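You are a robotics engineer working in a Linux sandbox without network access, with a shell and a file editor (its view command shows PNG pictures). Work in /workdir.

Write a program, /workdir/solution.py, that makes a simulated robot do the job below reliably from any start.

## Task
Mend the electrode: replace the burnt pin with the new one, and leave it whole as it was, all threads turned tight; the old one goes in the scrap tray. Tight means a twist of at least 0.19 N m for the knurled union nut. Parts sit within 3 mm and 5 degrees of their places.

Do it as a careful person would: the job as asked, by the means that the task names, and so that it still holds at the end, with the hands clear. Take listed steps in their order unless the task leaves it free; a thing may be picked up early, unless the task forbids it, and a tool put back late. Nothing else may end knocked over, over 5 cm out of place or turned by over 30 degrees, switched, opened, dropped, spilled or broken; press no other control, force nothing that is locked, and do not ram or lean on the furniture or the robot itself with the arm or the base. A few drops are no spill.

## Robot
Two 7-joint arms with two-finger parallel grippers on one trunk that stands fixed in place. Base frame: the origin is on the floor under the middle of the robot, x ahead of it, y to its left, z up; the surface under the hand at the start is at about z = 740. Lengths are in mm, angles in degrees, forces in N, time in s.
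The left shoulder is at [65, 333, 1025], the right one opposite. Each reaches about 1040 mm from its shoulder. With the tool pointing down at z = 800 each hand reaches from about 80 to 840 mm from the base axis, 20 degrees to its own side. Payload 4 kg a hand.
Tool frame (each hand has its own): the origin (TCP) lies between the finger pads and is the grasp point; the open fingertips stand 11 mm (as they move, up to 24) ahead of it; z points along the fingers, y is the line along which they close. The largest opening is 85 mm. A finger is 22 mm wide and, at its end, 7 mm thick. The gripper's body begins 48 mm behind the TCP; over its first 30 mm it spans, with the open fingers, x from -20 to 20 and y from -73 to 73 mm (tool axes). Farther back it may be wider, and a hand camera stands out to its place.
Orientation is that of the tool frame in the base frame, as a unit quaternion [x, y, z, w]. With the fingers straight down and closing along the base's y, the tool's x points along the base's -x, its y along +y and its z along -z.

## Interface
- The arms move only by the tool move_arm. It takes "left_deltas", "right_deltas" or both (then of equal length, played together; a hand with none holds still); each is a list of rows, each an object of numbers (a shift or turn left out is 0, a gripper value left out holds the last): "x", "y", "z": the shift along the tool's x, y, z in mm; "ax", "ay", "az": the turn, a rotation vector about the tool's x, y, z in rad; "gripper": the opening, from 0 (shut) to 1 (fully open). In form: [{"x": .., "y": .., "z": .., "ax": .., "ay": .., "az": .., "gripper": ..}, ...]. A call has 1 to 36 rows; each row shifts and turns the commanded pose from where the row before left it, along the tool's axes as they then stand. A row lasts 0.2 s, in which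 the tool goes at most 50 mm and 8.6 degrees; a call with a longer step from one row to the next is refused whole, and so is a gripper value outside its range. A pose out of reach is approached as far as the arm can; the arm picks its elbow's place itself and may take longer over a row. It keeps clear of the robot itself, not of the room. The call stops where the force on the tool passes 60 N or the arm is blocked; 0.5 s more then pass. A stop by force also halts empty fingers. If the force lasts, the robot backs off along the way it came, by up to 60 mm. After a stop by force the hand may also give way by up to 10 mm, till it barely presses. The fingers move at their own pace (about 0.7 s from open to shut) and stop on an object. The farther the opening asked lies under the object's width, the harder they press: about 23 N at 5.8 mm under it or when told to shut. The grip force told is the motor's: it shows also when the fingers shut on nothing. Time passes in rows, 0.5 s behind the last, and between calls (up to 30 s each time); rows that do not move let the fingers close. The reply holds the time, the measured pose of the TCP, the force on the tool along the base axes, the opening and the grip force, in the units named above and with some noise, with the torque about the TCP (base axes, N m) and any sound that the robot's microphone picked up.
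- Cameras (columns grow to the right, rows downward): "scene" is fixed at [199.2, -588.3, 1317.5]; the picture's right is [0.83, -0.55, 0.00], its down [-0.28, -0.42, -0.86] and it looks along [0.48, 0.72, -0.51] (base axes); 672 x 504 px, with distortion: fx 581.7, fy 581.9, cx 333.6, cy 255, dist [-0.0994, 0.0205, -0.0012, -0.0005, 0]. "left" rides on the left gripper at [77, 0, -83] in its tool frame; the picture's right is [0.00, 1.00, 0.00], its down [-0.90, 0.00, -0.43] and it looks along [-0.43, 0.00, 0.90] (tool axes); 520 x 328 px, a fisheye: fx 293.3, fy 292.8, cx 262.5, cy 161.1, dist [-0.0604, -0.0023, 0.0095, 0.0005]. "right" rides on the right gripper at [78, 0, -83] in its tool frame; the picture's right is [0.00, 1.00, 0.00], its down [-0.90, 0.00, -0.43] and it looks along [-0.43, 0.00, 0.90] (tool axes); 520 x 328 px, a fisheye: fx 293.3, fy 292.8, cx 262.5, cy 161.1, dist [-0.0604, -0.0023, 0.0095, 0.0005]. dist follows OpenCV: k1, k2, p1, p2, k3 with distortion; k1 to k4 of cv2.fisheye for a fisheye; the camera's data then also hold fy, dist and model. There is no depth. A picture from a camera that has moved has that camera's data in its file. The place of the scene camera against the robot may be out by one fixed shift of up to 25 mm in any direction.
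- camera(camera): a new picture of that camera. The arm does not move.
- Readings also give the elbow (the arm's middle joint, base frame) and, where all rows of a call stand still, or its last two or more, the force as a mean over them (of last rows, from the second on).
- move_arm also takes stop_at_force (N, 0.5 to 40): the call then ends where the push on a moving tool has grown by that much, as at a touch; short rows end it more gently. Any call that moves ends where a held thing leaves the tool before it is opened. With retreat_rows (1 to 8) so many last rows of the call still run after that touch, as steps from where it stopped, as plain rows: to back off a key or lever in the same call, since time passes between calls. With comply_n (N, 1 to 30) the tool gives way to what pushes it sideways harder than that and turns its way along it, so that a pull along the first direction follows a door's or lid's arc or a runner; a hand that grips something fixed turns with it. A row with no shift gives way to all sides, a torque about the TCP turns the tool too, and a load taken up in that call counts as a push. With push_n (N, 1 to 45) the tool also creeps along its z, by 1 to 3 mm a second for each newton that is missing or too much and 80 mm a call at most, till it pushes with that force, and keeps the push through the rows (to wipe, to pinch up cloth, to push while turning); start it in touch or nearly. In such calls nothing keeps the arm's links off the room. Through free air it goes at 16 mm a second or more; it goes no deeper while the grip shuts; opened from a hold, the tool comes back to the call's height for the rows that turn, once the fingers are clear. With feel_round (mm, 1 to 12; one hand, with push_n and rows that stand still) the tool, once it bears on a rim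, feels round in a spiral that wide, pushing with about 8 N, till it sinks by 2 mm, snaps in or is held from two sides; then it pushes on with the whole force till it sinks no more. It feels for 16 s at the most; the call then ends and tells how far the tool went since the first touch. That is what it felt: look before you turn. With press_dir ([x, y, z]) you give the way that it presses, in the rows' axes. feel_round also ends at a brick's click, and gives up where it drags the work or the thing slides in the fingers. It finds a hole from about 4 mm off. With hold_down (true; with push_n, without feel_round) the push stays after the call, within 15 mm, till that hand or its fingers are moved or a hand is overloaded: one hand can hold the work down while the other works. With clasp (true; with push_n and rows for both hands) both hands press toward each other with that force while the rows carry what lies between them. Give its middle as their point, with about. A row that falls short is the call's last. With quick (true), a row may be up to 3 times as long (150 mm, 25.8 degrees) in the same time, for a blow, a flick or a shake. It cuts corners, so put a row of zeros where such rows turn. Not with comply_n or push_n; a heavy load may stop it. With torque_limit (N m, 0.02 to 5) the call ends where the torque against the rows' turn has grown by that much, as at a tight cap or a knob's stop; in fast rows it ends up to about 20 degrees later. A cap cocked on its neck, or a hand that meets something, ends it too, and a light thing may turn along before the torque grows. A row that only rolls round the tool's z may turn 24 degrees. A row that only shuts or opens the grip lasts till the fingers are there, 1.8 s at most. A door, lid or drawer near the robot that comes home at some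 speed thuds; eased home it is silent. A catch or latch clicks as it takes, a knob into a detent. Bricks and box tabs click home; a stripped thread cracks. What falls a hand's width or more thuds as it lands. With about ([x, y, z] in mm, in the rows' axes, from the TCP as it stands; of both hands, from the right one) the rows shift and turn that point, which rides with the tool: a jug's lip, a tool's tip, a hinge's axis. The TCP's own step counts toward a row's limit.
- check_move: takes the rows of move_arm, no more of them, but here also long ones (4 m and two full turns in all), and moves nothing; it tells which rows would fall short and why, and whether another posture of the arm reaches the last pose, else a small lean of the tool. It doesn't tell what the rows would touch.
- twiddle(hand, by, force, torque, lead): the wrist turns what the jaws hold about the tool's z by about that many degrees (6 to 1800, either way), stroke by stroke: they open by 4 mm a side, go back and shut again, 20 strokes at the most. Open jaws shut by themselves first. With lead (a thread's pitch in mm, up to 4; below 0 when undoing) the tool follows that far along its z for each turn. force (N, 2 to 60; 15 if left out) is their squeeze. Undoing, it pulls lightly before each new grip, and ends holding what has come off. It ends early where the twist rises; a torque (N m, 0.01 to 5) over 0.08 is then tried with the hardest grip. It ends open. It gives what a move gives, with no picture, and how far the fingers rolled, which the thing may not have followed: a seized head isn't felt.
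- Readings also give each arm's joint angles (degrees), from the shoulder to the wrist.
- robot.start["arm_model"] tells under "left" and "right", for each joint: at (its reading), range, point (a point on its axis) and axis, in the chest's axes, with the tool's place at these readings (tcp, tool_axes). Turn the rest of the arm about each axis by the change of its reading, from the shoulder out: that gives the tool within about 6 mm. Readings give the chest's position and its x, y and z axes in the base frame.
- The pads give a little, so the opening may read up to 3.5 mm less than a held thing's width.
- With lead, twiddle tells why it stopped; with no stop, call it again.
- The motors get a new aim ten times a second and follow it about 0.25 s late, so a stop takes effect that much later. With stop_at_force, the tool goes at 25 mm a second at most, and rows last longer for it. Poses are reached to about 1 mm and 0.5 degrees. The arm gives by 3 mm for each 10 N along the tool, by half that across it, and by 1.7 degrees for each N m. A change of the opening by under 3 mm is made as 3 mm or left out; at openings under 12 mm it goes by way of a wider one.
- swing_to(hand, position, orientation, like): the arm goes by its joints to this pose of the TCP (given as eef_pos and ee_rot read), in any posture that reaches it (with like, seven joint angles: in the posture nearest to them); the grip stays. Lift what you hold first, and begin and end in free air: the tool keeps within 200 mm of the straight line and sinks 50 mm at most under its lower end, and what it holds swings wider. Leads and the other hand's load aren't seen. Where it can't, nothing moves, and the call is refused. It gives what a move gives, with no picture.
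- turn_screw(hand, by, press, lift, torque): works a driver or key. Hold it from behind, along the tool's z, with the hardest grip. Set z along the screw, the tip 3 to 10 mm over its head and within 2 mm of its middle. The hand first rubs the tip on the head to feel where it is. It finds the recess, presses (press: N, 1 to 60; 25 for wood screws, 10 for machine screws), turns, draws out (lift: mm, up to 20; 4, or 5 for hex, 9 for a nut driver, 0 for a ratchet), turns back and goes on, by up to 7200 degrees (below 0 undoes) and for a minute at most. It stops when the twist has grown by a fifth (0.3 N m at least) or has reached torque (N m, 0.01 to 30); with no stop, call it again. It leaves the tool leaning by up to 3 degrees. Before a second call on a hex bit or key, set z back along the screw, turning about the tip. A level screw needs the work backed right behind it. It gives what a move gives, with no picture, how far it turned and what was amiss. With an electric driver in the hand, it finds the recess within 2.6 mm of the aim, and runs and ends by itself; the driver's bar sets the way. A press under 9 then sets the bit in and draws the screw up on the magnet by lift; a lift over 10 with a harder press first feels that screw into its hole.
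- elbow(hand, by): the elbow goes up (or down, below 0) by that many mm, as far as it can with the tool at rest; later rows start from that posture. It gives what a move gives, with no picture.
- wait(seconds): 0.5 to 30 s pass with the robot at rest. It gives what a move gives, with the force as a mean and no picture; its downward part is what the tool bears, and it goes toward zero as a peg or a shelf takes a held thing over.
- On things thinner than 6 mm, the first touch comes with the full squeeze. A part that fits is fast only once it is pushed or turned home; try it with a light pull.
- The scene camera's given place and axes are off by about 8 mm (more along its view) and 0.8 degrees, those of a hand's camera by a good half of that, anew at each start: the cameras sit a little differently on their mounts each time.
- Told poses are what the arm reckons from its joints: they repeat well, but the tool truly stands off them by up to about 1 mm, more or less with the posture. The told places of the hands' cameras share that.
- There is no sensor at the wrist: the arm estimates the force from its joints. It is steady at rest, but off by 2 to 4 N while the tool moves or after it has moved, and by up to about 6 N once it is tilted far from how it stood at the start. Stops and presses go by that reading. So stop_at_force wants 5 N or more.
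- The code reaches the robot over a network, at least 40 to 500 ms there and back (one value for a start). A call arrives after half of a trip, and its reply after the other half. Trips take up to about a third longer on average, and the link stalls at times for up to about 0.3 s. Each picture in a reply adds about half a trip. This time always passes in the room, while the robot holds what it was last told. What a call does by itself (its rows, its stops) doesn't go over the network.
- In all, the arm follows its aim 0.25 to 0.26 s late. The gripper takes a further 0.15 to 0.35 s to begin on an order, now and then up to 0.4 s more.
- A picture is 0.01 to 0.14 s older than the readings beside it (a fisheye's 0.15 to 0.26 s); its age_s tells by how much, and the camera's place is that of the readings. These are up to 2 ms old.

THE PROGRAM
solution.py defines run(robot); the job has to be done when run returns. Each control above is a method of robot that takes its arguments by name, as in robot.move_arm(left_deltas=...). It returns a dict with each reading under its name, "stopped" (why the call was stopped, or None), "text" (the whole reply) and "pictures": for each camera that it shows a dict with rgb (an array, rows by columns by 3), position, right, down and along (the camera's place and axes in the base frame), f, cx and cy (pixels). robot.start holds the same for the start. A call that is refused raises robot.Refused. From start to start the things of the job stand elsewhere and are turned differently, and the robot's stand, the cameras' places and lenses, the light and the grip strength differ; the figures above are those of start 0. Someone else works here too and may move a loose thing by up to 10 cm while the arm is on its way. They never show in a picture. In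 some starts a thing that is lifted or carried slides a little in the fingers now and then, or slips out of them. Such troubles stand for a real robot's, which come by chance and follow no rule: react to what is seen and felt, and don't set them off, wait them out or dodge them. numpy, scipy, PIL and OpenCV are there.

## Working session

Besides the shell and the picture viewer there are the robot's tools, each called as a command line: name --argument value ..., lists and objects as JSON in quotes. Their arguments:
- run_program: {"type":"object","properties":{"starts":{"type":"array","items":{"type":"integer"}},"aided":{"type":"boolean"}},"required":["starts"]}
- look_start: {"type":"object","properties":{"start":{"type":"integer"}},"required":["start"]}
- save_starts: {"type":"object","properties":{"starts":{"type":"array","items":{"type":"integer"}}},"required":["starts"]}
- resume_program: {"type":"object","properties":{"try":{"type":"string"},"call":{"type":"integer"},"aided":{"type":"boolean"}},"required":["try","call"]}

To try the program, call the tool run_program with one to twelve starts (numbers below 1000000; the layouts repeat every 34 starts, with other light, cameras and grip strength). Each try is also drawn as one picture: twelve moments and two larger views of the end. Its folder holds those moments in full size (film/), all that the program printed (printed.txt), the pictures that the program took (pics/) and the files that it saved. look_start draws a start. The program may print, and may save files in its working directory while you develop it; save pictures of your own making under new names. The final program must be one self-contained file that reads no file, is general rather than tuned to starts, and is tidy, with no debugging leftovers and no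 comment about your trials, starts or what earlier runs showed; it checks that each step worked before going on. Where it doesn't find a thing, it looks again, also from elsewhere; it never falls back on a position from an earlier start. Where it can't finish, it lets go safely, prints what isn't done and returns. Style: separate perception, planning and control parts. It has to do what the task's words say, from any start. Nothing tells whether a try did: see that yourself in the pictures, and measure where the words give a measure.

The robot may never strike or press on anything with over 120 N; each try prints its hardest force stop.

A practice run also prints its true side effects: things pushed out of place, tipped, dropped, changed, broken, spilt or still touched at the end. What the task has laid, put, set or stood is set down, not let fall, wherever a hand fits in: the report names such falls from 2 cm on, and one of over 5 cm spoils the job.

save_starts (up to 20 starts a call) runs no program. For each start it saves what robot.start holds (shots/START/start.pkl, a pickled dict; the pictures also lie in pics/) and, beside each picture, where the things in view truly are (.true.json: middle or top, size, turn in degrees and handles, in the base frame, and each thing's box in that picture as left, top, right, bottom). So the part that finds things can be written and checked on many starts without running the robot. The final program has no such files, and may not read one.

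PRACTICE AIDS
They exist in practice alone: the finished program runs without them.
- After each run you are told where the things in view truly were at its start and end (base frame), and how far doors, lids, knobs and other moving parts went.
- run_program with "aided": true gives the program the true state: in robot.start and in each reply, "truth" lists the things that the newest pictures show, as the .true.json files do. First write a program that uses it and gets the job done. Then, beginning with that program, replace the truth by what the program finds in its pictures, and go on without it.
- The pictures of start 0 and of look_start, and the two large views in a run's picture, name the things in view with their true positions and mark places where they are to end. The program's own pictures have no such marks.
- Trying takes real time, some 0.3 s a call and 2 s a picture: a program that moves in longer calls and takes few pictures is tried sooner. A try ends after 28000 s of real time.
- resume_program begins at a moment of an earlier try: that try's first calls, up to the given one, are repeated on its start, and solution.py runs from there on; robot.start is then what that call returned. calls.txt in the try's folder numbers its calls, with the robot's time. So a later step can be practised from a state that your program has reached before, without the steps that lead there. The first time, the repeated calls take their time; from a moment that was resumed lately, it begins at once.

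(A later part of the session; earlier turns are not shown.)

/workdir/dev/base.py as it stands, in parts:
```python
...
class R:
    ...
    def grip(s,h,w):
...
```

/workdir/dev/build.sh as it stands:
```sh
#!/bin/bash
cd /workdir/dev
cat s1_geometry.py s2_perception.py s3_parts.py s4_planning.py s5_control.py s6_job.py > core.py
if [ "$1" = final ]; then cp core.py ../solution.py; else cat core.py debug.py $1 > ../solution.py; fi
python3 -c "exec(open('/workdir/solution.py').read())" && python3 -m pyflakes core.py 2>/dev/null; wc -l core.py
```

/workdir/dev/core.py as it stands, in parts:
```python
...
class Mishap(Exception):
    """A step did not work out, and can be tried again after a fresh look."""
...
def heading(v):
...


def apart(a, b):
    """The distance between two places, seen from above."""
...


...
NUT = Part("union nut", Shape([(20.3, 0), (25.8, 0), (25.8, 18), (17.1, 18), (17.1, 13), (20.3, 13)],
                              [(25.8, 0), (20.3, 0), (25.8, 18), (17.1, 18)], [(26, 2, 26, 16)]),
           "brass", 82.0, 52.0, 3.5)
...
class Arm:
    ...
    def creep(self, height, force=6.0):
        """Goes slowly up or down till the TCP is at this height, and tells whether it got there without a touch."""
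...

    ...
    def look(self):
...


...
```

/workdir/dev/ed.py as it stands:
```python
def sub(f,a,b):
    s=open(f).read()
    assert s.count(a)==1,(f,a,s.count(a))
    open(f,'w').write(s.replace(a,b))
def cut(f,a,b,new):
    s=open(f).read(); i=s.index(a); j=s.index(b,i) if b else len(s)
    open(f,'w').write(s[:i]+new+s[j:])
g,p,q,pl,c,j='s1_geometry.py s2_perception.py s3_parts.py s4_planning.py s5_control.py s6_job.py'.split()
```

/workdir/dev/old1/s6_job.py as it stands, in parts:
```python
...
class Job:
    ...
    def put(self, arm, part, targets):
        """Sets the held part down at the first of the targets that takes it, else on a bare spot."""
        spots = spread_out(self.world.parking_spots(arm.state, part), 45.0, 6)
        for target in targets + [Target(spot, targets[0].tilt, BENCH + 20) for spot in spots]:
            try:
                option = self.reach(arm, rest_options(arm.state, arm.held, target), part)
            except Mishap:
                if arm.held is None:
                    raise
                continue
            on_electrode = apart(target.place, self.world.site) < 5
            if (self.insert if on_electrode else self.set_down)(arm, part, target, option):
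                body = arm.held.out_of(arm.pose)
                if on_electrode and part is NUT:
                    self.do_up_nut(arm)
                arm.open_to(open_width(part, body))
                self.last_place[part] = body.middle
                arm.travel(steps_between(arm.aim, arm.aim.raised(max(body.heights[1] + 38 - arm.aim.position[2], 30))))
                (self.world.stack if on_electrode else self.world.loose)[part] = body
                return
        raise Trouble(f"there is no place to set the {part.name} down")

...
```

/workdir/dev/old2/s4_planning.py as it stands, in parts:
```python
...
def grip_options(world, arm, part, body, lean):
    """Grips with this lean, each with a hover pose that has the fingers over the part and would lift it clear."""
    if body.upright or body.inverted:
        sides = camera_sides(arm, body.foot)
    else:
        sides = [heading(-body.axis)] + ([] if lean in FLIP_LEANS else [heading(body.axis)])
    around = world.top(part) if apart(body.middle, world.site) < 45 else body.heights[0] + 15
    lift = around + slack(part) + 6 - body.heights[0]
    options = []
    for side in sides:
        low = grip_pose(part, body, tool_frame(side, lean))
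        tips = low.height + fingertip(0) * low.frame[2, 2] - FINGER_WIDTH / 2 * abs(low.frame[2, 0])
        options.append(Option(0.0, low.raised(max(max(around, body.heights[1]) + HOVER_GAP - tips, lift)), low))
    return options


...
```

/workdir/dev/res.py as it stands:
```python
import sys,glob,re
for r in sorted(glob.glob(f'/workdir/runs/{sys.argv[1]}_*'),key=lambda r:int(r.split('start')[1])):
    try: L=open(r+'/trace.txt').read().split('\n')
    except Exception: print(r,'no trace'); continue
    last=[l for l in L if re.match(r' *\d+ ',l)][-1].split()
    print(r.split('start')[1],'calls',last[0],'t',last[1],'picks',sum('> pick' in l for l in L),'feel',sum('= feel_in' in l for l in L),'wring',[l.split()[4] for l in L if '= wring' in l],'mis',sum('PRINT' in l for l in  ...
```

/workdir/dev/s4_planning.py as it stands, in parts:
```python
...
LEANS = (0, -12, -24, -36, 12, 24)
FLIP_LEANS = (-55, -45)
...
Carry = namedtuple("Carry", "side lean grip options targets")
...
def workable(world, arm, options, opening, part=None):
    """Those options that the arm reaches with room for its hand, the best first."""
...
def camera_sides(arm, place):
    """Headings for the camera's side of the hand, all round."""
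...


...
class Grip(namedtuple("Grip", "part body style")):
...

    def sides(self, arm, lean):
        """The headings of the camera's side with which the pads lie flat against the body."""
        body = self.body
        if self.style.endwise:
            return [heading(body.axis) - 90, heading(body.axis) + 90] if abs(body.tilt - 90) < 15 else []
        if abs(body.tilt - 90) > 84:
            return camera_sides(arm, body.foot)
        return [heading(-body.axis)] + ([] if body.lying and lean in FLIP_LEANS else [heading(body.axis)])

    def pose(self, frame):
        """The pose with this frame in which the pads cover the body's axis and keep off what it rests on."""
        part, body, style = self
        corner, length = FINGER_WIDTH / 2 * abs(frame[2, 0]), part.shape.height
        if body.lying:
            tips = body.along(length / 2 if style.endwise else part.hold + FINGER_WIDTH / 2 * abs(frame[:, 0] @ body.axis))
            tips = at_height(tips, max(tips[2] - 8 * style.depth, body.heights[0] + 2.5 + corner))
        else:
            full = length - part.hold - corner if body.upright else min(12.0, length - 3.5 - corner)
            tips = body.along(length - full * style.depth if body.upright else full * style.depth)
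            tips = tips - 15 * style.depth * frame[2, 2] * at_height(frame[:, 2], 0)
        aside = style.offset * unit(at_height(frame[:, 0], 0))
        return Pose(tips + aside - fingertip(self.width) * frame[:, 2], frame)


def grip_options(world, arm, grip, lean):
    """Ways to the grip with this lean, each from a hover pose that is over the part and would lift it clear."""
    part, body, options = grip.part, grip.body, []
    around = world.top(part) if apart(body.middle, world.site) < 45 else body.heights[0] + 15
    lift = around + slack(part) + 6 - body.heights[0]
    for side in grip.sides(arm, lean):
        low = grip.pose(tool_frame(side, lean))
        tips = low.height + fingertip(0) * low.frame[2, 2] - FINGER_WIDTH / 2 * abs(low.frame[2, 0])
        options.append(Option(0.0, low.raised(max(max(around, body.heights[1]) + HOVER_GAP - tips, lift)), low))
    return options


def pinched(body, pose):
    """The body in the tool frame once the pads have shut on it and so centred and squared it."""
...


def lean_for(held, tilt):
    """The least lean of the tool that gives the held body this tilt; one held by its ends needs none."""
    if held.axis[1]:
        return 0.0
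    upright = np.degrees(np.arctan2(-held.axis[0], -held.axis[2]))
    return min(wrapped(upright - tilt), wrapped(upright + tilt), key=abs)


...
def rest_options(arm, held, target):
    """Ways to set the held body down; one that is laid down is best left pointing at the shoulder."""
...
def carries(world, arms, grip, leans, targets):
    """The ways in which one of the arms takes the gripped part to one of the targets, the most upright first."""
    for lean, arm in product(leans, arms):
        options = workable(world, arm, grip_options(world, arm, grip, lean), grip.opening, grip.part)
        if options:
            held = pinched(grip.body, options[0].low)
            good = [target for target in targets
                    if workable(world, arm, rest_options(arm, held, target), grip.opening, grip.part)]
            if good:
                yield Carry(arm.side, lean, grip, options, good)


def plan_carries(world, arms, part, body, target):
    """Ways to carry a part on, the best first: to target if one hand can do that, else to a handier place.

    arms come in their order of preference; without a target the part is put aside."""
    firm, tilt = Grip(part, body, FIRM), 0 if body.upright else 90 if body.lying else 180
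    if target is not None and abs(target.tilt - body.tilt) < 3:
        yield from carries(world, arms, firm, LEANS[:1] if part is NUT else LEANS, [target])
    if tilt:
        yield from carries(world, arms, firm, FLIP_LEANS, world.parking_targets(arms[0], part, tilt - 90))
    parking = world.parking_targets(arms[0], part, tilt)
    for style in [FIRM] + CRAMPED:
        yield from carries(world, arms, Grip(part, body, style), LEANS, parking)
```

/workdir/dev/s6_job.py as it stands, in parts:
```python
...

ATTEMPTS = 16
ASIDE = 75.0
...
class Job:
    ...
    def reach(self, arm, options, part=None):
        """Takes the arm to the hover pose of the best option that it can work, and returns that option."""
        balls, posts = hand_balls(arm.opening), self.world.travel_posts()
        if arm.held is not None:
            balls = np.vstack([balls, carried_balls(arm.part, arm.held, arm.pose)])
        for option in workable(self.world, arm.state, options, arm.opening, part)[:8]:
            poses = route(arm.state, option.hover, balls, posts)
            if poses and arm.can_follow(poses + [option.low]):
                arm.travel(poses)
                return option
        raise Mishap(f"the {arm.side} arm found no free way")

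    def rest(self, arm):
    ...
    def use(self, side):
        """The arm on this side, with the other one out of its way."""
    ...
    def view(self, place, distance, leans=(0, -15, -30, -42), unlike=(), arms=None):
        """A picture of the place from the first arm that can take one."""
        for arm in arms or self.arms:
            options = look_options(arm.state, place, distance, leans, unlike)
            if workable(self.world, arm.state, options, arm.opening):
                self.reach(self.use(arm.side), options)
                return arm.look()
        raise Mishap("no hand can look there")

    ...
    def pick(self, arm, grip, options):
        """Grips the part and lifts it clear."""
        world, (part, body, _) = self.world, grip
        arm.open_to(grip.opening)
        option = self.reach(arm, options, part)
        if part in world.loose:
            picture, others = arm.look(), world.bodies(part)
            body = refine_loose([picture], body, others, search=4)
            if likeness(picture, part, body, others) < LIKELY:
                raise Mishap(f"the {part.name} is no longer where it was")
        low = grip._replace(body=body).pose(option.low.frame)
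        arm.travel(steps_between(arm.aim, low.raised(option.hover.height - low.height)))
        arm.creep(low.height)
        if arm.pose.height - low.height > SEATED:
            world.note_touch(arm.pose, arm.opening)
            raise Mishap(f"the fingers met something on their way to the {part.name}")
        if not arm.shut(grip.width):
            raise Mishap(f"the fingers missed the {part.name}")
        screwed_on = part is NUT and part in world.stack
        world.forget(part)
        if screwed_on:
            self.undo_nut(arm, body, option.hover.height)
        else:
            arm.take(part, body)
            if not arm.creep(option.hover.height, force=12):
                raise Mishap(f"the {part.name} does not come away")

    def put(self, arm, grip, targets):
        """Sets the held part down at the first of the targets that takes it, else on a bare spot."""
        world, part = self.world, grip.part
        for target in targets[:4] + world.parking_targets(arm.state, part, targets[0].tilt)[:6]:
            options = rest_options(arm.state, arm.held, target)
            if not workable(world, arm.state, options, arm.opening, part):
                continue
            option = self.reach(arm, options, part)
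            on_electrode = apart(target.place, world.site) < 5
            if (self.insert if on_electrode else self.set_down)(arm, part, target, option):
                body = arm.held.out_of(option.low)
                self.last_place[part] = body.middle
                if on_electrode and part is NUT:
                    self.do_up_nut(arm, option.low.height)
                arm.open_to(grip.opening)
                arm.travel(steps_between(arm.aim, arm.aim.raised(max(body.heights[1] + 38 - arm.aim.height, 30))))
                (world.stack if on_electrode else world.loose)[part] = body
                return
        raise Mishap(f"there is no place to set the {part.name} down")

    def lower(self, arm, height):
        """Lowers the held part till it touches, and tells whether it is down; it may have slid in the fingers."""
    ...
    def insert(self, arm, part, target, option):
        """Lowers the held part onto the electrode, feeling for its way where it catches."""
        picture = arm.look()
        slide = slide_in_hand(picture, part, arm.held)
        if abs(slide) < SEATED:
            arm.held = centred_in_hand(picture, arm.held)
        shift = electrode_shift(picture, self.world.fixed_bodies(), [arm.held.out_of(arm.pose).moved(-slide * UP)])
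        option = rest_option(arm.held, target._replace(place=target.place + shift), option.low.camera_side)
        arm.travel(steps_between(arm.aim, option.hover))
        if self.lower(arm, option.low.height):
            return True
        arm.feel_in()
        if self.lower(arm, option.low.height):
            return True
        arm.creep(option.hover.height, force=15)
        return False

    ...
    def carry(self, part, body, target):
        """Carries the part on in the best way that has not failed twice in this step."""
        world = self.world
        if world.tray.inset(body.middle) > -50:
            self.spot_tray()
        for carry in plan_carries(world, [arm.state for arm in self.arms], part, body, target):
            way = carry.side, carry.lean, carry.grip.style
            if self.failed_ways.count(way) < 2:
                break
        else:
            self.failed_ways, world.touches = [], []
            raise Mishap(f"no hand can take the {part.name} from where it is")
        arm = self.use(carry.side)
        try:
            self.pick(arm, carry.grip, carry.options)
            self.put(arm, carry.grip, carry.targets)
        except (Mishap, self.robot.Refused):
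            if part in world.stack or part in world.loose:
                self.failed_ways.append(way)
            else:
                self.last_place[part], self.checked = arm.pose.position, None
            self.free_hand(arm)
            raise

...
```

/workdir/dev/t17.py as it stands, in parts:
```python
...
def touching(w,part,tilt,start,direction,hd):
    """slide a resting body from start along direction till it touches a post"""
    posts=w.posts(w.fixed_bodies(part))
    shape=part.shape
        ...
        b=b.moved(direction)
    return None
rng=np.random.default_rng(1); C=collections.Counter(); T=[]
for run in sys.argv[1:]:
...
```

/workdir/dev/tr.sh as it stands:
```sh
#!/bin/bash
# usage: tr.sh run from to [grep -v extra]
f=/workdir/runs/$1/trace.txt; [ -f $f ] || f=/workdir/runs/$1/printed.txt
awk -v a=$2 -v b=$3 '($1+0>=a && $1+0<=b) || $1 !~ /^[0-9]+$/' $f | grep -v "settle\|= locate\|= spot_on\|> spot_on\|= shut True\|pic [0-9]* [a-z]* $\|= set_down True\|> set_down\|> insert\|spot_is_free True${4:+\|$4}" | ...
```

```bash
cd /workdir/dev; mkdir -p old3; cp s?_*.py old3/; cat > /tmp/e.py <<'EOF'
from ed import *
sub(pl,"    if held.axis[1]:\n        return 0.0\n","    if abs(held.axis[1]) > 0.7:\n        return 0.0\n")
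cut(pl,"    def sides(self, arm, lean):","    def pose(self, frame):",'''    def facings(self, arm, lean):
        """Lists of the camera's sides with which the pads lie flat against the body; in each it is held alike."""
        body = self.body
        if self.style.endwise:
            return [[heading(body.axis) - 90, heading(body.axis) + 90]] if abs(body.tilt - 90) < 15 else []
        if abs(body.tilt - 90) > 84:
            return [camera_sides(arm, body.foot)]
        if body.lying and lean in FLIP_LEANS:
            return [[heading(-body.axis)]]
        both = [heading(-body.axis), heading(body.axis)]
        return [both] if abs(body.tilt - 90) < 3 else [[side] for side in both]

''')
sub(pl,'''def grip_options(world, arm, grip, lean):
    """Ways to the grip with this lean, each from a hover pose that is over the part and would lift it clear."""''',
'''def grip_options(world, grip, sides, lean):
    """Ways to the grip from these sides, each from a hover pose that is over the part and would lift it clear."""''')
sub(pl,"    for side in grip.sides(arm, lean):\n","    for side in sides:\n")
cut(pl,"    for lean, arm in product(leans, arms):\n","def plan_carries",'''    for lean, arm in product(leans, arms):
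        for sides in grip.facings(arm, lean):
            options = workable(world, arm, grip_options(world, grip, sides, lean), grip.opening, grip.part)
            if options:
                held = pinched(grip.body, options[0].low)
                good = [target for target in targets
                        if workable(world, arm, rest_options(arm, held, target), grip.opening, grip.part)]
                if good:
                    yield Carry(arm.side, lean, grip, options, good)


''')
sub(j,'''that it can work, and returns that option."""''','''that it finds a way to, and returns it, or None."""''')
sub(j,'''        raise Mishap(f"the {arm.side} arm found no free way")\n''','''        return None\n''')
sub(j,'''            if workable(self.world, arm.state, options, arm.opening):
                self.reach(self.use(arm.side), options)
                return arm.look()''','''            if workable(self.world, arm.state, options, arm.opening) and self.reach(self.use(arm.side), options):
                return arm.look()''')
sub(j,'''        option = self.reach(arm, options, part)
        if part in world.loose:
''','''        option = self.reach(arm, options, part)
        if option is None:
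            raise Mishap(f"the {arm.side} arm found no free way to the {part.name}")
        if part in world.loose:
''')
sub(j,'''            options = rest_options(arm.state, arm.held, target)
            if not workable(world, arm.state, options, arm.opening, part):
                continue
            option = self.reach(arm, options, part)
            on_electrode = apart(target.place, world.site) < 5
            if (self.insert''','''            option = self.reach(arm, rest_options(arm.state, arm.held, target), part)
            on_electrode = apart(target.place, world.site) < 5
            if option and (self.insert''')
sub(j,'''            if part in world.stack or part in world.loose:
                self.failed_ways.append(way)
            else:
                self.last_place[part], self.checked = arm.pose.position, None
''','''            untouched = part in world.stack or part in world.loose
            if untouched or arm.held is not None:
                self.failed_ways.append(way)
            if not untouched:
                self.last_place[part], self.checked = arm.pose.position, None
''')
sub(j,"ATTEMPTS = 16","ATTEMPTS = 20")
EOF
PYTHONPATH=. python3 /tmp/e.py; ./build.sh; grep -n "sides(\|grip_options" t1[5-8].py; cat t17.py | head -50
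```

```text
1781 core.py
t16.py:8:    grips=[o for lean in LEANS for o in workable(w,a,grip_options(w,a,HEAD,w.stack[HEAD],lean),50,HEAD)]
# planner coverage: parts lying / standing against obstacles
from lg import *
import sys,time,collections
def touching(w,part,tilt,start,direction,hd):
    """slide a resting body from start along direction till it touches a post"""
    posts=w.posts(w.fixed_bodies(part))
    shape=part.shape
    ax={0:UP,180:-UP,90:unit(level(hd)-(0.105 if part is HEAD else 0)*UP)}[tilt]
    b=Body(shape,np.zeros(3),ax); b=b.moved(at_height(start-b.middle,start[2]-b.heights[0]))
    marks=np.array([(r,z,phi) for (r0,z0),(r1,z1) in zip(shape.section,np.roll(shape.section,-1,0)) for s in (0,.33,.66) for r,z in[(r0+s*(r1-r0),z0+s*(z1-z0))] for phi in np.arange(16)*np.pi/8])
    for k in range(200):
        pts=b.surface(marks,np.array([300.,900,0]))+direction
        near=posts[np.linalg.norm(posts[:,:2]-b.middle[:2],axis=1)<80]
        hit=(np.linalg.norm(pts[:,None,:2]-near[:,:2],axis=-1)<near[:,2]-1)&(pts[:,None,2]<near[:,3]-1)
        if hit.any(): return b if k else None
        b=b.moved(direction)
    return None
rng=np.random.default_rng(1); C=collections.Counter(); T=[]
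for run in sys.argv[1:]:
    G=loadlog(run); w=world_of(G); arms=sorted([state('left'),state('right')],key=lambda a:apart(a.shoulder,w.site))
    for k in range(40):
        part=[HEAD,HEAD,SLEEVE,NEW_PIN,NUT][k%5]; tilt=rng.choice([90,90,0,180] if part in(HEAD,NUT) else [90,90,0])
        order=[NEW_PIN,SLEEVE,HEAD,NUT]; w.stack={p:seated(p,w.site) for p in order[:order.index(part)]}; w.loose={}
        kind=rng.choice(['plate','leaflet','tray','intray','onplate'])
        a=rng.uniform(0,360) if rng.random()<.3 else rng.choice([0,90,180,270])
        if kind=='plate': st=w.site+110*level(a)+rng.uniform(-50,50)*level(a+90); d=-level(a); st[2]=BENCH
        if kind=='onplate': st=w.site+62*level(a)+rng.uniform(-30,30)*level(a+90); d=-level(a); st[2]=BENCH+10
        if kind=='leaflet': st=w.site+[100,rng.choice([-1,1])*rng.uniform(100,200),0]; d=level(0); a=0; st[2]=BENCH
        if kind=='tray': a+=w.tray.heading; st=w.tray.middle+140*level(a); d=-level(a)
        if kind=='intray': a+=w.tray.heading; st=w.tray.middle+4*UP; d=level(a)
        b=touching(w,part,tilt,st,d,a+rng.choice([-90,90])+rng.normal(0,8))
        if b is None: continue
        w.loose={part:b}; t=time.time()
        c=next(plan_carries(w,arms,part,b,Target(seated(part,w.site).foot,0,900)),None); T.append(time.time()-t)
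        C[kind,None if c is None else ([FIRM]+CRAMPED).index(c.grip.style)]+=1
        if c is None: print(run,kind,part.name,tilt,(b.middle-w.site).round(),b.middle.round(),round(heading(b.axis)))
print(sorted(C.items(),key=str),np.mean(T),max(T))
```

```bash
cd /workdir/dev; cat > /tmp/e.py <<'EOF'
from ed import *
sub(j,'''        if self.lower(arm, option.low.height):
            return True
        arm.creep(option.hover.height, force=15)
        return False

    def free_hand''','''        if self.lower(arm, option.low.height):
            return True
        self.checked = None
        arm.creep(option.hover.height, force=15)
        return False

    def free_hand''')
EOF
PYTHONPATH=. python3 /tmp/e.py
cat > lean.py <<'EOF'


# ---- development only: prefers leaning grips, to practise them
_rng=np.random.default_rng()
_carries=carries
def carries(world,arms,grip,leans,targets):
    if leans==LEANS and grip.part is not NUT: leans=[int(l) for l in _rng.permutation([-12,-24,-36,12,24])]+[0]
    return _carries(world,arms,grip,leans,targets)
EOF
./build.sh lean.py
```

```text
1782 core.py
```

run_program --starts '[1,5,6,7,8,9]' --aided true

```text
start 1: the program ran to its end; ended at 587 s after 303 calls; force stops 0; side effects: none; picture: runs/017_start1/film.png
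truly, at the start (base frame, mm): new pin middle [556.0, 134.0, 772.0], turned 6.0 degrees; copper head middle [640.0, 0.0, 848.0], turned -90.0 degrees; knurled union nut middle [640.0, 0.0, 831.0], turned -90.0 degrees; burnt pin middle [640.0, 0.0, 848.0], turned -90.0 degrees; tray top [521.0, -290.0, 744.0], turned -85.0 degrees; blue pad middle [620.0, 300.0, 744.0], turned -86.0 degrees; scrap tray middle [521.0, -290.0, 755.0], turned -85.0 degrees
truly, at the end (base frame, mm): new pin middle [640.0, 1.0, 848.0], turned 18.0 degrees; copper head middle [640.0, 1.0, 848.0], turned -62.0 degrees; knurled union nut middle [640.0, 0.0, 831.0], turned -87.0 degrees; burnt pin middle [521.0, -291.0, 776.0], turned -133.0 degrees; tray top [521.0, -290.0, 744.0], turned -85.0 degrees; scrap tray middle [521.0, -290.0, 755.0], turned -85.0 degrees; blue pad middle [620.0, 300.0, 744.0], turned -86.0 degrees

start 5: the program ran to its end; ended at 614 s after 319 calls; force stops 0; side effects: none; picture: runs/017_start5/film.png
truly, at the start (base frame, mm): new pin middle [701.0, 321.0, 772.0], turned 25.0 degrees; copper head middle [640.0, 100.0, 848.0], turned -90.0 degrees; knurled union nut middle [640.0, 100.0, 831.0], turned -90.0 degrees; burnt pin middle [640.0, 100.0, 848.0], turned -90.0 degrees; tray top [566.0, -229.0, 744.0], turned -68.0 degrees; scrap tray middle [566.0, -229.0, 755.0], turned -68.0 degrees
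truly, at the end (base frame, mm): new pin middle [640.0, 100.0, 848.0], turned -55.0 degrees; copper head middle [640.0, 100.0, 848.0], turned -89.0 degrees; knurled union nut middle [640.0, 100.0, 831.0], turned -108.0 degrees; burnt pin middle [569.0, -231.0, 776.0], turned -111.0 degrees; tray top [566.0, -229.0, 744.0], turned -68.0 degrees; blue pad middle [620.0, 400.0, 744.0], turned -86.0 degrees; scrap tray middle [566.0, -229.0, 755.0], turned -68.0 degrees

start 6: the program ran to its end; ended at 648 s after 318 calls; force stops 0; side effects: none; picture: runs/017_start6/film.png
truly, at the start (base frame, mm): new pin middle [545.0, 176.0, 772.0], turned -79.0 degrees; copper head middle [640.0, 0.0, 848.0], turned -90.0 degrees; knurled union nut middle [640.0, 0.0, 831.0], turned -90.0 degrees; burnt pin middle [640.0, 0.0, 848.0], turned -90.0 degrees; tray top [610.0, -227.0, 744.0], turned -112.0 degrees; scrap tray middle [610.0, -227.0, 755.0], turned -112.0 degrees; blue pad middle [620.0, 300.0, 744.0], turned -86.0 degrees
truly, at the end (base frame, mm): new pin middle [640.0, 0.0, 848.0], turned -171.0 degrees; copper head middle [640.0, 0.0, 848.0], turned -70.0 degrees; knurled union nut middle [640.0, 0.0, 831.0], turned -166.0 degrees; burnt pin middle [612.0, -228.0, 776.0], turned -48.0 degrees; tray top [610.0, -227.0, 744.0], turned -112.0 degrees; blue pad middle [620.0, 300.0, 744.0], turned -86.0 degrees; scrap tray middle [610.0, -227.0, 755.0], turned -112.0 degrees

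start 7: the program ran to its end; ended at 587 s after 317 calls; force stops 0; side effects: none; picture: runs/017_start7/film.png
truly, at the start (base frame, mm): new pin middle [652.0, 212.0, 772.0], turned 35.0 degrees; copper head middle [640.0, 50.0, 848.0], turned -90.0 degrees; knurled union nut middle [640.0, 50.0, 831.0], turned -90.0 degrees; burnt pin middle [640.0, 50.0, 848.0], turned -90.0 degrees; tray top [585.0, -264.0, 744.0], turned -100.0 degrees; scrap tray middle [585.0, -264.0, 755.0], turned -100.0 degrees
truly, at the end (base frame, mm): new pin middle [640.0, 50.0, 848.0], turned 40.0 degrees; copper head middle [640.0, 50.0, 848.0], turned -109.0 degrees; knurled union nut middle [640.0, 50.0, 831.0], turned 168.0 degrees; burnt pin middle [587.0, -267.0, 776.0], turned -94.0 degrees; tray top [585.0, -264.0, 744.0], turned -100.0 degrees; blue pad middle [620.0, 350.0, 744.0], turned -86.0 degrees; scrap tray middle [585.0, -264.0, 755.0], turned -100.0 degrees

start 8: the program ran to its end; ended at 690 s after 348 calls; force stops 0; side effects: none; picture: runs/017_start8/film.png
truly, at the start (base frame, mm): new pin middle [485.0, 218.0, 752.0], turned 111.0 degrees; copper head middle [640.0, 100.0, 848.0], turned -90.0 degrees; knurled union nut middle [640.0, 100.0, 831.0], turned -90.0 degrees; burnt pin middle [640.0, 100.0, 848.0], turned -90.0 degrees; tray top [602.0, -187.0, 744.0], turned -114.0 degrees; scrap tray middle [602.0, -187.0, 755.0], turned -114.0 degrees; blue pad middle [555.0, 284.0, 744.0], turned -69.0 degrees
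truly, at the end (base frame, mm): new pin middle [640.0, 100.0, 848.0], turned -110.0 degrees; copper head middle [640.0, 100.0, 848.0], turned -37.0 degrees; knurled union nut middle [640.0, 100.0, 831.0], turned -128.0 degrees; burnt pin middle [604.0, -191.0, 776.0], turned 49.0 degrees; tray top [602.0, -187.0, 744.0], turned -114.0 degrees; blue pad middle [555.0, 284.0, 744.0], turned -69.0 degrees
253:Trying again, because the copper head is no longer where it was.

start 9: the program ran to its end; ended at 621 s after 316 calls; force stops 0; side effects: none; picture: runs/017_start9/film.png
truly, at the start (base frame, mm): new pin middle [735.0, 181.0, 772.0], turned -52.0 degrees; copper head middle [640.0, 50.0, 848.0], turned -90.0 degrees; knurled union nut middle [640.0, 50.0, 831.0], turned -90.0 degrees; burnt pin middle [640.0, 50.0, 848.0], turned -90.0 degrees; tray top [578.0, -176.0, 744.0], turned -82.0 degrees; blue pad middle [620.0, 350.0, 744.0], turned -86.0 degrees; scrap tray middle [578.0, -176.0, 755.0], turned -82.0 degrees
truly, at the end (base frame, mm): new pin middle [640.0, 50.0, 848.0], turned 19.0 degrees; copper head middle [640.0, 50.0, 848.0], turned -30.0 degrees; knurled union nut middle [640.0, 50.0, 831.0], turned 169.0 degrees; burnt pin middle [580.0, -176.0, 776.0], turned -89.0 degrees; tray top [578.0, -176.0, 744.0], turned -82.0 degrees; blue pad middle [620.0, 350.0, 744.0], turned -86.0 degrees
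```

```bash
cd /workdir/dev; python3 res.py 017; ./build.sh askew.py
```

```text
1 calls 303 t 586.5 picks 8 feel 0 wring ['0.90'] mis 0
5 calls 319 t 613.6 picks 8 feel 0 wring ['0.65'] mis 0
6 calls 318 t 648.0 picks 8 feel 0 wring ['0.59'] mis 0
7 calls 317 t 587.0 picks 8 feel 0 wring ['1.06'] mis 0
8 calls 348 t 690.1 picks 10 feel 1 wring ['0.74'] mis 1
9 calls 316 t 620.6 picks 8 feel 0 wring ['0.58'] mis 0
1782 core.py
```

run_program --starts '[13,15,17,22,24,26,25,27,31,4]' --aided true

```text
start 13: the program ran to its end; ended at 775 s after 380 calls; force stops 0; side effects: none; picture: runs/018_start13/film.png
truly, at the start (base frame, mm): new pin middle [636.0, 199.0, 772.0], turned 174.0 degrees; copper head middle [690.0, 50.0, 848.0], turned -90.0 degrees; knurled union nut middle [690.0, 50.0, 831.0], turned -90.0 degrees; burnt pin middle [690.0, 50.0, 848.0], turned -90.0 degrees; tray top [634.0, -191.0, 744.0], turned -86.0 degrees
truly, at the end (base frame, mm): new pin middle [736.0, 132.0, 752.0], turned 86.0 degrees; insulating sleeve middle [723.0, -48.0, 752.0], turned 60.0 degrees; copper head middle [870.0, 547.0, 758.0], turned -168.0 degrees; knurled union nut middle [560.0, 32.0, 749.0], turned 163.0 degrees; burnt pin middle [636.0, -193.0, 776.0], turned -90.0 degrees; tray top [634.0, -191.0, 744.0], turned -87.0 degrees; blue pad middle [669.0, 350.0, 744.0], turned -86.0 degrees
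rying again, because no hand can take the new pin from where it is. 370:Trying again, because no hand can take the new pin from where it is. 376:Trying again, because no hand can take the new pin from where it is. 380:Stopped, because a step does not work out. Not done: set the new pin in the holder; put the sleeve back; put the copper head back; do the union nut up tight; see that the burnt pin is still in the tray.

start 15: the program ran to its end; ended at 986 s after 543 calls; force stops 0; side effects: none; picture: runs/018_start15/film.png
truly, at the start (base frame, mm): new pin middle [503.0, 161.0, 780.0], turned -10.0 degrees; copper head middle [640.0, -100.0, 848.0], turned -90.0 degrees; knurled union nut middle [640.0, -100.0, 831.0], turned -90.0 degrees; burnt pin middle [640.0, -100.0, 848.0], turned -90.0 degrees; tray top [623.0, -429.0, 744.0], turned -100.0 degrees; blue pad middle [497.0, 116.0, 744.0], turned -68.0 degrees
truly, at the end (base frame, mm): new pin middle [640.0, -100.0, 848.0], turned 155.0 degrees; insulating sleeve middle [640.0, -100.0, 849.0], turned -123.0 degrees; copper head middle [640.0, -100.0, 848.0], turned -73.0 degrees; knurled union nut middle [640.0, -100.0, 831.0], turned 126.0 degrees; burnt pin middle [625.0, -428.0, 776.0], turned 83.0 degrees; tray top [623.0, -429.0, 744.0], turned -100.0 degrees; scrap tray middle [623.0, -429.0, 755.0], turned -100.0 degrees
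90:Trying again, because DROP on nut. 116:Trying again, because there is no place to set the union nut down. 151:Trying again, because DROP on nut. 214:Trying again, because DROP sleeve. 243:Trying again, because DROP nt pin. 312:Trying again, because DROP ew pin.

start 17: the program ran to its end; ended at 2101 s after 1101 calls; force stops 0; side effects: ne head was dropped, not set down; ne pin was dropped, not set down; picture: runs/018_start17/film.png
truly, at the start (base frame, mm): new pin middle [786.0, 484.0, 772.0], turned 117.0 degrees; copper head middle [690.0, 100.0, 848.0], turned -90.0 degrees; knurled union nut middle [690.0, 100.0, 831.0], turned -90.0 degrees; burnt pin middle [690.0, 100.0, 848.0], turned -90.0 degrees; tray top [576.0, -176.0, 744.0], turned -55.0 degrees; scrap tray middle [576.0, -176.0, 755.0], turned -55.0 degrees
truly, at the end (base frame, mm): new pin middle [690.0, 100.0, 848.0], turned 170.0 degrees; copper head middle [691.0, 100.0, 848.0], turned 159.0 degrees; knurled union nut middle [559.0, 90.0, 749.0], turned -49.0 degrees; burnt pin middle [579.0, -178.0, 776.0], turned -110.0 degrees; tray top [576.0, -176.0, 744.0], turned -55.0 degrees; blue pad middle [670.0, 400.0, 744.0], turned -86.0 degrees
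se it found no way there; nothing moved. 813:Trying again, because DROP on nut. 844:Trying again, because there is no place to set the union nut down. 869:Trying again, because there is no place to set the union nut down. 1058:Trying again, because the union nut slipped out of the fingers. 1095:Stopped, because a step does not work out. Not done: do the union nut up tight; see that the burnt pin is still in the tray.

start 22: the program ran to its end; ended at 1730 s after 968 calls; force stops 0; side effects: none; picture: runs/018_start22/film.png
truly, at the start (base frame, mm): new pin middle [545.0, 7.0, 772.0], turned -40.0 degrees; copper head middle [640.0, -100.0, 848.0], turned -90.0 degrees; knurled union nut middle [640.0, -100.0, 831.0], turned -90.0 degrees; burnt pin middle [640.0, -100.0, 848.0], turned -90.0 degrees; tray top [523.0, -288.0, 744.0], turned -69.0 degrees; scrap tray middle [523.0, -288.0, 755.0], turned -69.0 degrees; blue pad middle [620.0, 200.0, 744.0], turned -86.0 degrees
truly, at the end (base frame, mm): new pin middle [640.0, -100.0, 848.0], turned -29.0 degrees; copper head middle [640.0, -100.0, 848.0], turned -40.0 degrees; knurled union nut middle [640.0, -100.0, 831.0], turned 95.0 degrees; burnt pin middle [526.0, -286.0, 776.0], turned -104.0 degrees; tray top [523.0, -288.0, 744.0], turned -69.0 degrees; scrap tray middle [523.0, -288.0, 755.0], turned -69.0 degrees
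t down. 511:Trying again, because there is no place to set the union nut down. 536:Trying again, because there is no place to set the union nut down. 567:Trying again, because there is no place to set the union nut down. 594:Trying again, because the union nut slipped out of the fingers. 729:Trying again, because the union nut slipped out of the fingers. 820:Trying again, because it found no way there; nothing moved.

start 24: the program ran to its end; ended at 1437 s after 681 calls; force stops 0; side effects: ne pin is still touched; picture: runs/018_start24/film.png
truly, at the start (base frame, mm): new pin middle [666.0, 112.0, 772.0], turned 97.0 degrees; copper head middle [640.0, 0.0, 848.0], turned -90.0 degrees; knurled union nut middle [640.0, 0.0, 831.0], turned -90.0 degrees; burnt pin middle [640.0, 0.0, 848.0], turned -90.0 degrees; tray top [616.0, -182.0, 744.0], turned -98.0 degrees; scrap tray middle [616.0, -182.0, 755.0], turned -98.0 degrees; blue pad middle [620.0, 300.0, 744.0], turned -86.0 degrees
truly, at the end (base frame, mm): insulating sleeve middle [554.0, 19.0, 747.0], turned -179.0 degrees; copper head middle [520.0, 130.0, 758.0], turned -75.0 degrees; knurled union nut middle [500.0, -8.0, 749.0], turned -74.0 degrees; burnt pin middle [620.0, -180.0, 776.0], turned -105.0 degrees; tray top [616.0, -182.0, 744.0], turned -98.0 degrees; blue pad middle [620.0, 300.0, 744.0], turned -86.0 degrees
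ecause DROP sleeve. 260:Trying again, because DROP ew pin. 389:Trying again, because no hand can take the new pin from where it is. 517:Trying again, because no hand can take the new pin from where it is. 676:Stopped, because the new pin is nowhere to be seen. Not done: set the new pin in the holder; put the sleeve back; put the copper head back; do the union nut up tight; see that the burnt pin is still in the tray.

start 26: the program ran to its end; ended at 1444 s after 767 calls; force stops 0; side effects: none; picture: runs/018_start26/film.png
truly, at the start (base frame, mm): new pin middle [816.0, 253.0, 772.0], turned 174.0 degrees; copper head middle [640.0, 100.0, 848.0], turned -90.0 degrees; knurled union nut middle [640.0, 100.0, 831.0], turned -90.0 degrees; burnt pin middle [640.0, 100.0, 848.0], turned -90.0 degrees; tray top [642.0, -189.0, 744.0], turned -72.0 degrees; scrap tray middle [642.0, -189.0, 755.0], turned -72.0 degrees
truly, at the end (base frame, mm): copper head middle [640.0, 100.0, 848.0], turned -147.0 degrees; knurled union nut middle [640.0, 100.0, 831.0], turned -137.0 degrees; burnt pin middle [648.0, -190.0, 756.0], turned 84.0 degrees; tray top [642.0, -189.0, 744.0], turned -72.0 degrees; blue pad middle [620.0, 400.0, 744.0], turned -86.0 degrees
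 again, because the copper head is no longer where it was. 468:Trying again, because DROP on nut. 498:Trying again, because DROP on nut. 529:Trying again, because there is no place to set the union nut down. 554:Trying again, because there is no place to set the union nut down. 588:Trying again, because there is no place to set the union nut down. 613:Trying again, because there is no place to set the union nut down.

start 25: the program ran to its end; ended at 853 s after 508 calls; force stops 0; side effects: none; picture: runs/018_start25/film.png
truly, at the start (base frame, mm): new pin middle [653.0, 138.0, 772.0], turned 157.0 degrees; copper head middle [640.0, 0.0, 848.0], turned -90.0 degrees; knurled union nut middle [640.0, 0.0, 831.0], turned -90.0 degrees; burnt pin middle [640.0, 0.0, 848.0], turned -90.0 degrees; tray top [689.0, -268.0, 744.0], turned -126.0 degrees; blue pad middle [620.0, 300.0, 744.0], turned -86.0 degrees; scrap tray middle [689.0, -268.0, 755.0], turned -126.0 degrees
truly, at the end (base frame, mm): new pin middle [640.0, 0.0, 848.0], turned 46.0 degrees; insulating sleeve middle [248.0, 163.0, 752.0], turned -5.0 degrees; copper head middle [539.0, -131.0, 758.0], turned -144.0 degrees; knurled union nut middle [500.0, -10.0, 749.0], turned -153.0 degrees; burnt pin middle [694.0, -266.0, 756.0], turned 76.0 degrees; tray top [689.0, -268.0, 744.0], turned -126.0 degrees; blue pad middle [620.0, 300.0, 744.0], turned -86.0 degrees
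112:Trying again, because DROP r head. 192:Trying again, because DROP nt pin. 262:Trying again, because DROP ew pin. 344:Trying again, because DROP sleeve. 392:Trying again, because DROP sleeve. 503:Stopped, because the sleeve is nowhere to be seen. Not done: put the sleeve back; put the copper head back; do the union nut up tight; see that the burnt pin is still in the tray.

start 27: the program ran to its end; ended at 1313 s after 632 calls; force stops 0; side effects: none; picture: runs/018_start27/film.png
truly, at the start (base frame, mm): new pin middle [604.0, 208.0, 772.0], turned -19.0 degrees; copper head middle [640.0, 0.0, 848.0], turned -90.0 degrees; knurled union nut middle [640.0, 0.0, 831.0], turned -90.0 degrees; burnt pin middle [640.0, 0.0, 848.0], turned -90.0 degrees; tray top [550.0, -220.0, 744.0], turned -78.0 degrees; scrap tray middle [550.0, -220.0, 755.0], turned -78.0 degrees; blue pad middle [620.0, 300.0, 744.0], turned -86.0 degrees
truly, at the end (base frame, mm): new pin middle [640.0, 0.0, 848.0], turned -36.0 degrees; insulating sleeve middle [640.0, 0.0, 849.0], turned -115.0 degrees; copper head middle [640.0, 0.0, 848.0], turned -147.0 degrees; knurled union nut middle [640.0, 0.0, 831.0], turned -57.0 degrees; burnt pin middle [554.0, -219.0, 776.0], turned -86.0 degrees; tray top [550.0, -220.0, 744.0], turned -78.0 degrees; blue pad middle [620.0, 300.0, 744.0], turned -86.0 degrees; scrap tray middle [550.0, -220.0, 755.0], turned -78.0 degrees
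2:Trying again, because there is no place to set the union nut down. 245:Trying again, because DROP on nut. 281:Trying again, because DROP on nut. 305:Trying again, because the copper head slipped out of the fingers. 419:Trying again, because the sleeve is no longer where it was. 467:Trying again, because the copper head slipped out of the fingers. 492:Trying again, because the copper head slipped out of the fingers.

start 31: the program ran to its end; ended at 417 s after 248 calls; force stops 0; side effects: none; picture: runs/018_start31/film.png
truly, at the start (base frame, mm): new pin middle [589.0, 351.0, 772.0], turned 143.0 degrees; copper head middle [690.0, 50.0, 848.0], turned -90.0 degrees; knurled union nut middle [690.0, 50.0, 831.0], turned -90.0 degrees; burnt pin middle [690.0, 50.0, 848.0], turned -90.0 degrees; tray top [556.0, -191.0, 744.0], turned -104.0 degrees; scrap tray middle [556.0, -191.0, 755.0], turned -104.0 degrees
truly, at the end (base frame, mm): new pin middle [589.0, 351.0, 772.0], turned 143.0 degrees; insulating sleeve middle [176.0, 112.0, 58.0], turned -180.0 degrees; copper head middle [664.0, 196.0, 758.0], turned 167.0 degrees; knurled union nut middle [540.0, 51.0, 749.0], turned 169.0 degrees; burnt pin middle [690.0, 50.0, 848.0], turned -89.0 degrees; tray top [556.0, -191.0, 744.0], turned -104.0 degrees; blue pad middle [670.0, 350.0, 744.0], turned -86.0 degrees; scrap tray middle [556.0, -191.0, 755.0], turned -104.0 degrees
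109:Trying again, because the copper head slipped out of the fingers. 132:Trying again, because DROP sleeve. 243:Stopped, because the sleeve is nowhere to be seen. Not done: take off the sleeve; put the burnt pin in the scrap tray; set the new pin in the holder; put the sleeve back; put the copper head back; do the union nut up tight; see that the burnt pin is still in the tray.

start 4: the program ran to its end; ended at 1206 s after 623 calls; force stops 0; side effects: none; picture: runs/018_start4/film.png
truly, at the start (base frame, mm): new pin middle [642.0, 310.0, 772.0], turned 16.0 degrees; copper head middle [640.0, -100.0, 848.0], turned -90.0 degrees; knurled union nut middle [640.0, -100.0, 831.0], turned -90.0 degrees; burnt pin middle [640.0, -100.0, 848.0], turned -90.0 degrees; tray top [585.0, -300.0, 744.0], turned -64.0 degrees; scrap tray middle [585.0, -300.0, 755.0], turned -64.0 degrees; blue pad middle [620.0, 200.0, 744.0], turned -86.0 degrees
truly, at the end (base frame, mm): new pin middle [640.0, -99.0, 848.0], turned -160.0 degrees; insulating sleeve middle [640.0, -99.0, 849.0], turned -92.0 degrees; copper head middle [640.0, -100.0, 848.0], turned -111.0 degrees; knurled union nut middle [640.0, -100.0, 831.0], turned 176.0 degrees; burnt pin middle [588.0, -305.0, 756.0], turned 94.0 degrees; tray top [585.0, -303.0, 744.0], turned -64.0 degrees; scrap tray middle [585.0, -303.0, 755.0], turned -64.0 degrees
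112:Trying again, because DROP r head. 189:Trying again, because DROP nt pin. 221:Trying again, because DROP nt pin. 317:Trying again, because DROP ew pin. 340:Trying again, because the fingers missed the new pin. 421:Trying again, because DROP ew pin.
```

```bash
cd /workdir/dev; grep -n "DROP \|PRINT" ../runs/018_start17/trace.txt | cut -c1-160;  ./tr.sh 018_start17 810 900 'find_part \[0\|swing\|free_hand\|spot_askew\|confirm' | cut -c1-180
```

```text
130: 131  287.0 DROP sleeve 2
134: 134  291.1 PRINT Trying again, because DROP sleeve.
208: 201  410.2 DROP new pin 4
212: 204  414.6 PRINT Trying again, because DROP ew pin.
385: 358  702.9 DROP copper head 16
389: 361  706.6 PRINT Trying again, because DROP r head.
443: 412  783.6 DROP copper head 24
447: 415  787.4 PRINT Trying again, because DROP r head.
495: 457  864.6 PRINT Trying again, because the fingers met something on their way to the copper head.
516: 475  896.2 PRINT Trying again, because the copper head slipped out of the fingers.
575: 526  979.2 PRINT Trying again, because the copper head slipped out of the fingers.
650: 591 1095.7 PRINT Trying again, because the copper head slipped out of the fingers.
766: 697 1293.4 PRINT Trying again, because the union nut slipped out of the fingers.
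820: 741 1373.4 PRINT Trying again, because the union nut slipped out of the fingers.
825: 745 1379.8  PRINT The left hand is not back at rest, because it found no way there; nothing moved.
897: 810 1497.5 DROP union nut 3
901: 813 1501.7 PRINT Trying again, because DROP on nut.
946: 844 1587.0 PRINT Trying again, because there is no place to set the union nut down.
987: 869 1652.2 PRINT Trying again, because there is no place to set the union nut down.
1172:1058 2025.6 PRINT Trying again, because the union nut slipped out of the fingers.
1212:1095 2087.5 PRINT Stopped, because a step does not work out. Not done: do the union nut up tight; see that the burnt pin is still in the tray.
 810 1497.5 DROP union nut 3
 811 1499.2 = creep True p=[687.7,99.6,940.8] F=[-1.5,-0.8,2.7] T=0.00 w=59.3 j7=7.3 
 813 1501.7 = creep True p=[687.7,99.7,940.7] F=[-1.4,-0.7,2.6] T=-0.02 w=77.2 j7=7.3 
 813 1501.7 PRINT Trying again,because DROP on nut.
 813 1501.7 > withdraw
 815 1504.2 = creep True p=[687.7,99.7,940.7] F=[-1.4,-0.7,2.6] T=0.01 w=85.3 j7=7.3 
 818 1521.3 > locate union nut
 820 1525.5 = reach O(low=[698.1,140.4,921.9] side=80 lean=24) left j=[5,56,0,42,-23,83,-82] 
 821 1525.5 = find_on_electrode (0.04,B(mid=[690.9,100.4,839.4] tilt=0.0 hd=0)) [('on nut',[689,100,859],28,31.0)]
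 823 1531.1 = reach O(low=[690.9,100.4,910] side=-0 lean=-0) left j=[18,58,-5,36,4,85,-21] 
 826 1533.2 = reach O(low=[690.9,100.4,962.6] side=-0 lean=-0) left j=[19,58,-4,26,4,95,-21] 
 829 1538.0 = reach O(low=[690.9,100.4,962.6] side=-120 lean=-0) left j=[16,59,-19,25,16,95,95] 
 832 1545.8 = reach O(low=[690.9,100.4,962.6] side=120 lean=-0) left j=[22,58,12,27,-10,94,-136] 
 833 1545.8 = find_askew (0.85,B(mid=[689.7,99.5,858.5] tilt=28.8 hd=-170)) [12.3s] [('on nut',[689,100,859],28,31.0)]
 833 1545.8 > pick left union nut (False,1,0,18)
 836 1564.3 = reach O(low=[692.4,100,874.4] side=10 lean=-0) left j=[18,58,-4,31,4,89,-30] 
 839 1570.9 = creep True p=[692.1,99.8,874.9] F=[0.3,-0.1,3] T=0.28 w=70.5 j7=-31.3 
 841 1576.2 = creep True p=[692.6,100.1,937.6] F=[1.2,-4.4,0.5] T=0.01 w=50.7 j7=-30.8 
 841 1576.2 > put left union nut (False,1,0,18)
 841 1576.2 = reach None left j=[18,59,-4,30,3,91,-30] 
 841 1576.2 = reach None left j=[18,59,-4,30,3,91,-30] 
 841 1576.2 = reach None left j=[18,59,-4,30,3,91,-30] 
 841 1576.2 = reach None left j=[18,59,-4,30,3,91,-30] 
 841 1576.2 = reach None left j=[18,59,-4,30,3,91,-30] 
 841 1576.2 = reach None left j=[18,59,-4,30,3,91,-30] 
 841 1576.2 = reach None left j=[18,59,-4,30,3,91,-30] 
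 841 1576.2 = reach None left j=[18,59,-4,30,3,91,-30] 
 841 1576.2 = reach None left j=[18,59,-4,30,3,91,-30] 
 841 1576.2 = reach None left j=[18,59,-4,30,3,91,-30] 
 841 1576.2 ! put Mishap there is no place to set the union nut down
 842 1582.6 | move_arm stopped in row 25 (left hand): the force on the tool changed by as much as was asked; the commanded pose now lies on the row's line,as far along as the tool 
 842 1582.6 = creep False p=[692.5,100,875.4] F=[0.5,-1.5,2.8] T=0.33 w=50.7 j7=-31.1 
 844 1587.0 = creep True p=[692.3,100.2,930.4] F=[-0.2,0.7,2.1] T=-0.00 w=68.9 j7=-30.7 
 844 1587.0 PRINT Trying again,because there is no place to set the union nut down.
 844 1587.0 > locate union nut
 846 1591.6 = reach O(low=[698.1,140.4,921.9] side=80 lean=24) left j=[5,56,0,42,-24,83,-81] 
 847 1591.6 = find_on_electrode (0.05,B(mid=[690.9,100.4,840.2] tilt=0.0 hd=0)) [('on nut',[689,99,859],28,31.0)]
 849 1597.0 = reach O(low=[692.6,100.1,910] side=-0 lean=-0) left j=[18,58,-5,35,4,85,-21] 
 852 1599.3 = reach O(low=[690.9,100.4,962.6] side=-0 lean=-0) left j=[19,58,-4,26,4,95,-20] 
 855 1604.3 = reach O(low=[690.9,100.4,962.6] side=-120 lean=-0) left j=[16,59,-19,26,16,95,95] 
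 858 1612.2 = reach O(low=[690.9,100.4,962.6] side=120 lean=-0) left j=[22,58,10,27,-8,94,-137] 
 859 1612.2 = find_askew (0.84,B(mid=[689.8,99.4,858] tilt=28.6 hd=-170)) [12.0s] [('on nut',[689,99,859],28,31.0)]
 859 1612.2 > pick left union nut (False,1,0,18)
 861 1629.0 = reach O(low=[692.4,99.8,873.9] side=10 lean=-0) left j=[19,58,-4,31,4,90,-31] 
 864 1635.7 = creep True p=[691.7,99.5,873.1] F=[1.3,-2.6,2.2] T=0.28 w=68.4 j7=-31.8 
 866 1641.2 = creep True p=[692.7,99.8,935.6] F=[1,-3,0.1] T=0.05 w=50.7 j7=-31.3 
 866 1641.2 > put left union nut (False,1,0,18)
 866 1641.2 = reach None left j=[18,58,-4,31,3,89,-31] 
 866 1641.2 = reach None left j=[18,58,-4,31,3,89,-31] 
 866 1641.2 = reach None left j=[18,58,-4,31,3,89,-31] 
 866 1641.2 = reach None left j=[18,58,-4,31,3,89,-31] 
 866 1641.2 = reach None left j=[18,58,-4,31,3,89,-31] 
 866 1641.2 = reach None left j=[18,58,-4,31,3,89,-31] 
 866 1641.2 = reach None left j=[18,58,-4,31,3,89,-31] 
 866 1641.2 = reach None left j=[18,58,-4,31,3,89,-31] 
 866 1641.2 = reach None left j=[18,58,-4,31,3,89,-31] 
 866 1641.2 = reach None left j=[18,58,-4,31,3,89,-31] 
 866 1641.2 ! put Mishap there is no place to set the union nut down
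 867 1647.4 | move_arm stopped in row 24 (left hand): the force on the tool changed by as much as was asked; the commanded pose now lies on the row's line,as far along as the tool 
 867 1647.4 = creep False p=[692.2,100.4,873.3] F=[0.7,-2.6,2.5] T=0.26 w=50.7 j7=-31.6 
 869 1652.2 = creep True p=[692.3,99.9,930] F=[-0.8,-2.9,2.2] T=-0.03 w=68.4 j7=-31.3 
 869 1652.2 PRINT Trying again,because there is no place to set the union nut down.
 869 1652.2 > withdraw
 871 1654.6 = creep True p=[692.3,99.9,929.9] F=[-0.9,-2.9,2.2] T=-0.04 w=85.3 j7=-31.3 
 874 1659.7 > locate union nut
 876 1663.8 = reach O(low=[698.1,140.4,921.9] side=80 lean=24) left j=[5,57,1,41,-25,84,-82] 
 877 1663.8 = find_on_electrode (0.04,B(mid=[690.9,100.4,839.8] tilt=0.0 hd=0)) [('on nut',[689,100,859],28,31.0)]
 879 1669.4 = reach O(low=[692.7,99.8,910] side=-0 lean=-0) left j=[18,58,-5,35,4,85,-21] 
 882 1671.5 = reach O(low=[690.9,100.4,962.6] side=-0 lean=-0) left j=[18,58,-4,27,4,94,-21] 
 885 1676.4 = reach O(low=[690.9,100.4,962.6] side=-120 lean=-0) left j=[16,60,-19,24,16,96,96] 
 888 1684.3 = reach O(low=[690.9,100.4,962.6] side=120 lean=-0) left j=[22,58,12,26,-10,95,-136] 
 889 1684.3 = find_askew (0.85,B(mid=[690,99.6,857.9] tilt=28.6 hd=-171)) [11.8s] [('on nut',[689,100,859],28,31.0)]
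 889 1684.3 > pick left union nut (False,1,0,18)
 892 1704.0 = reach O(low=[690.2,99.6,875.4] side=9 lean=-12) left j=[21,47,-4,55,10,67,-35] 
 895 1710.7 = creep True p=[690.8,100.5,876.4] F=[-0.1,-3.3,3.9] T=0.27 w=70.5 j7=-36.7 
 897 1716.1 = creep True p=[690.8,99.9,938.6] F=[1.3,-1.2,1] T=-0.06 w=51.2 j7=-35.5 
 897 1716.1 > put left union nut (False,1,0,18)
 899 1720.4 = reach O(low=[566.8,83,764.4] side=-46 lean=16) left j=[23,58,-14,53,16,85,10] 
 900 1720.4 pic 186 left held B(mid=[561.4,91.2,821.5] tilt=0.1 hd=-108) in hand B(mid=[-5,0,17.5] tilt=163.5 hd=-180)[('on nut',[562,91,823],1,-26.0)]
```

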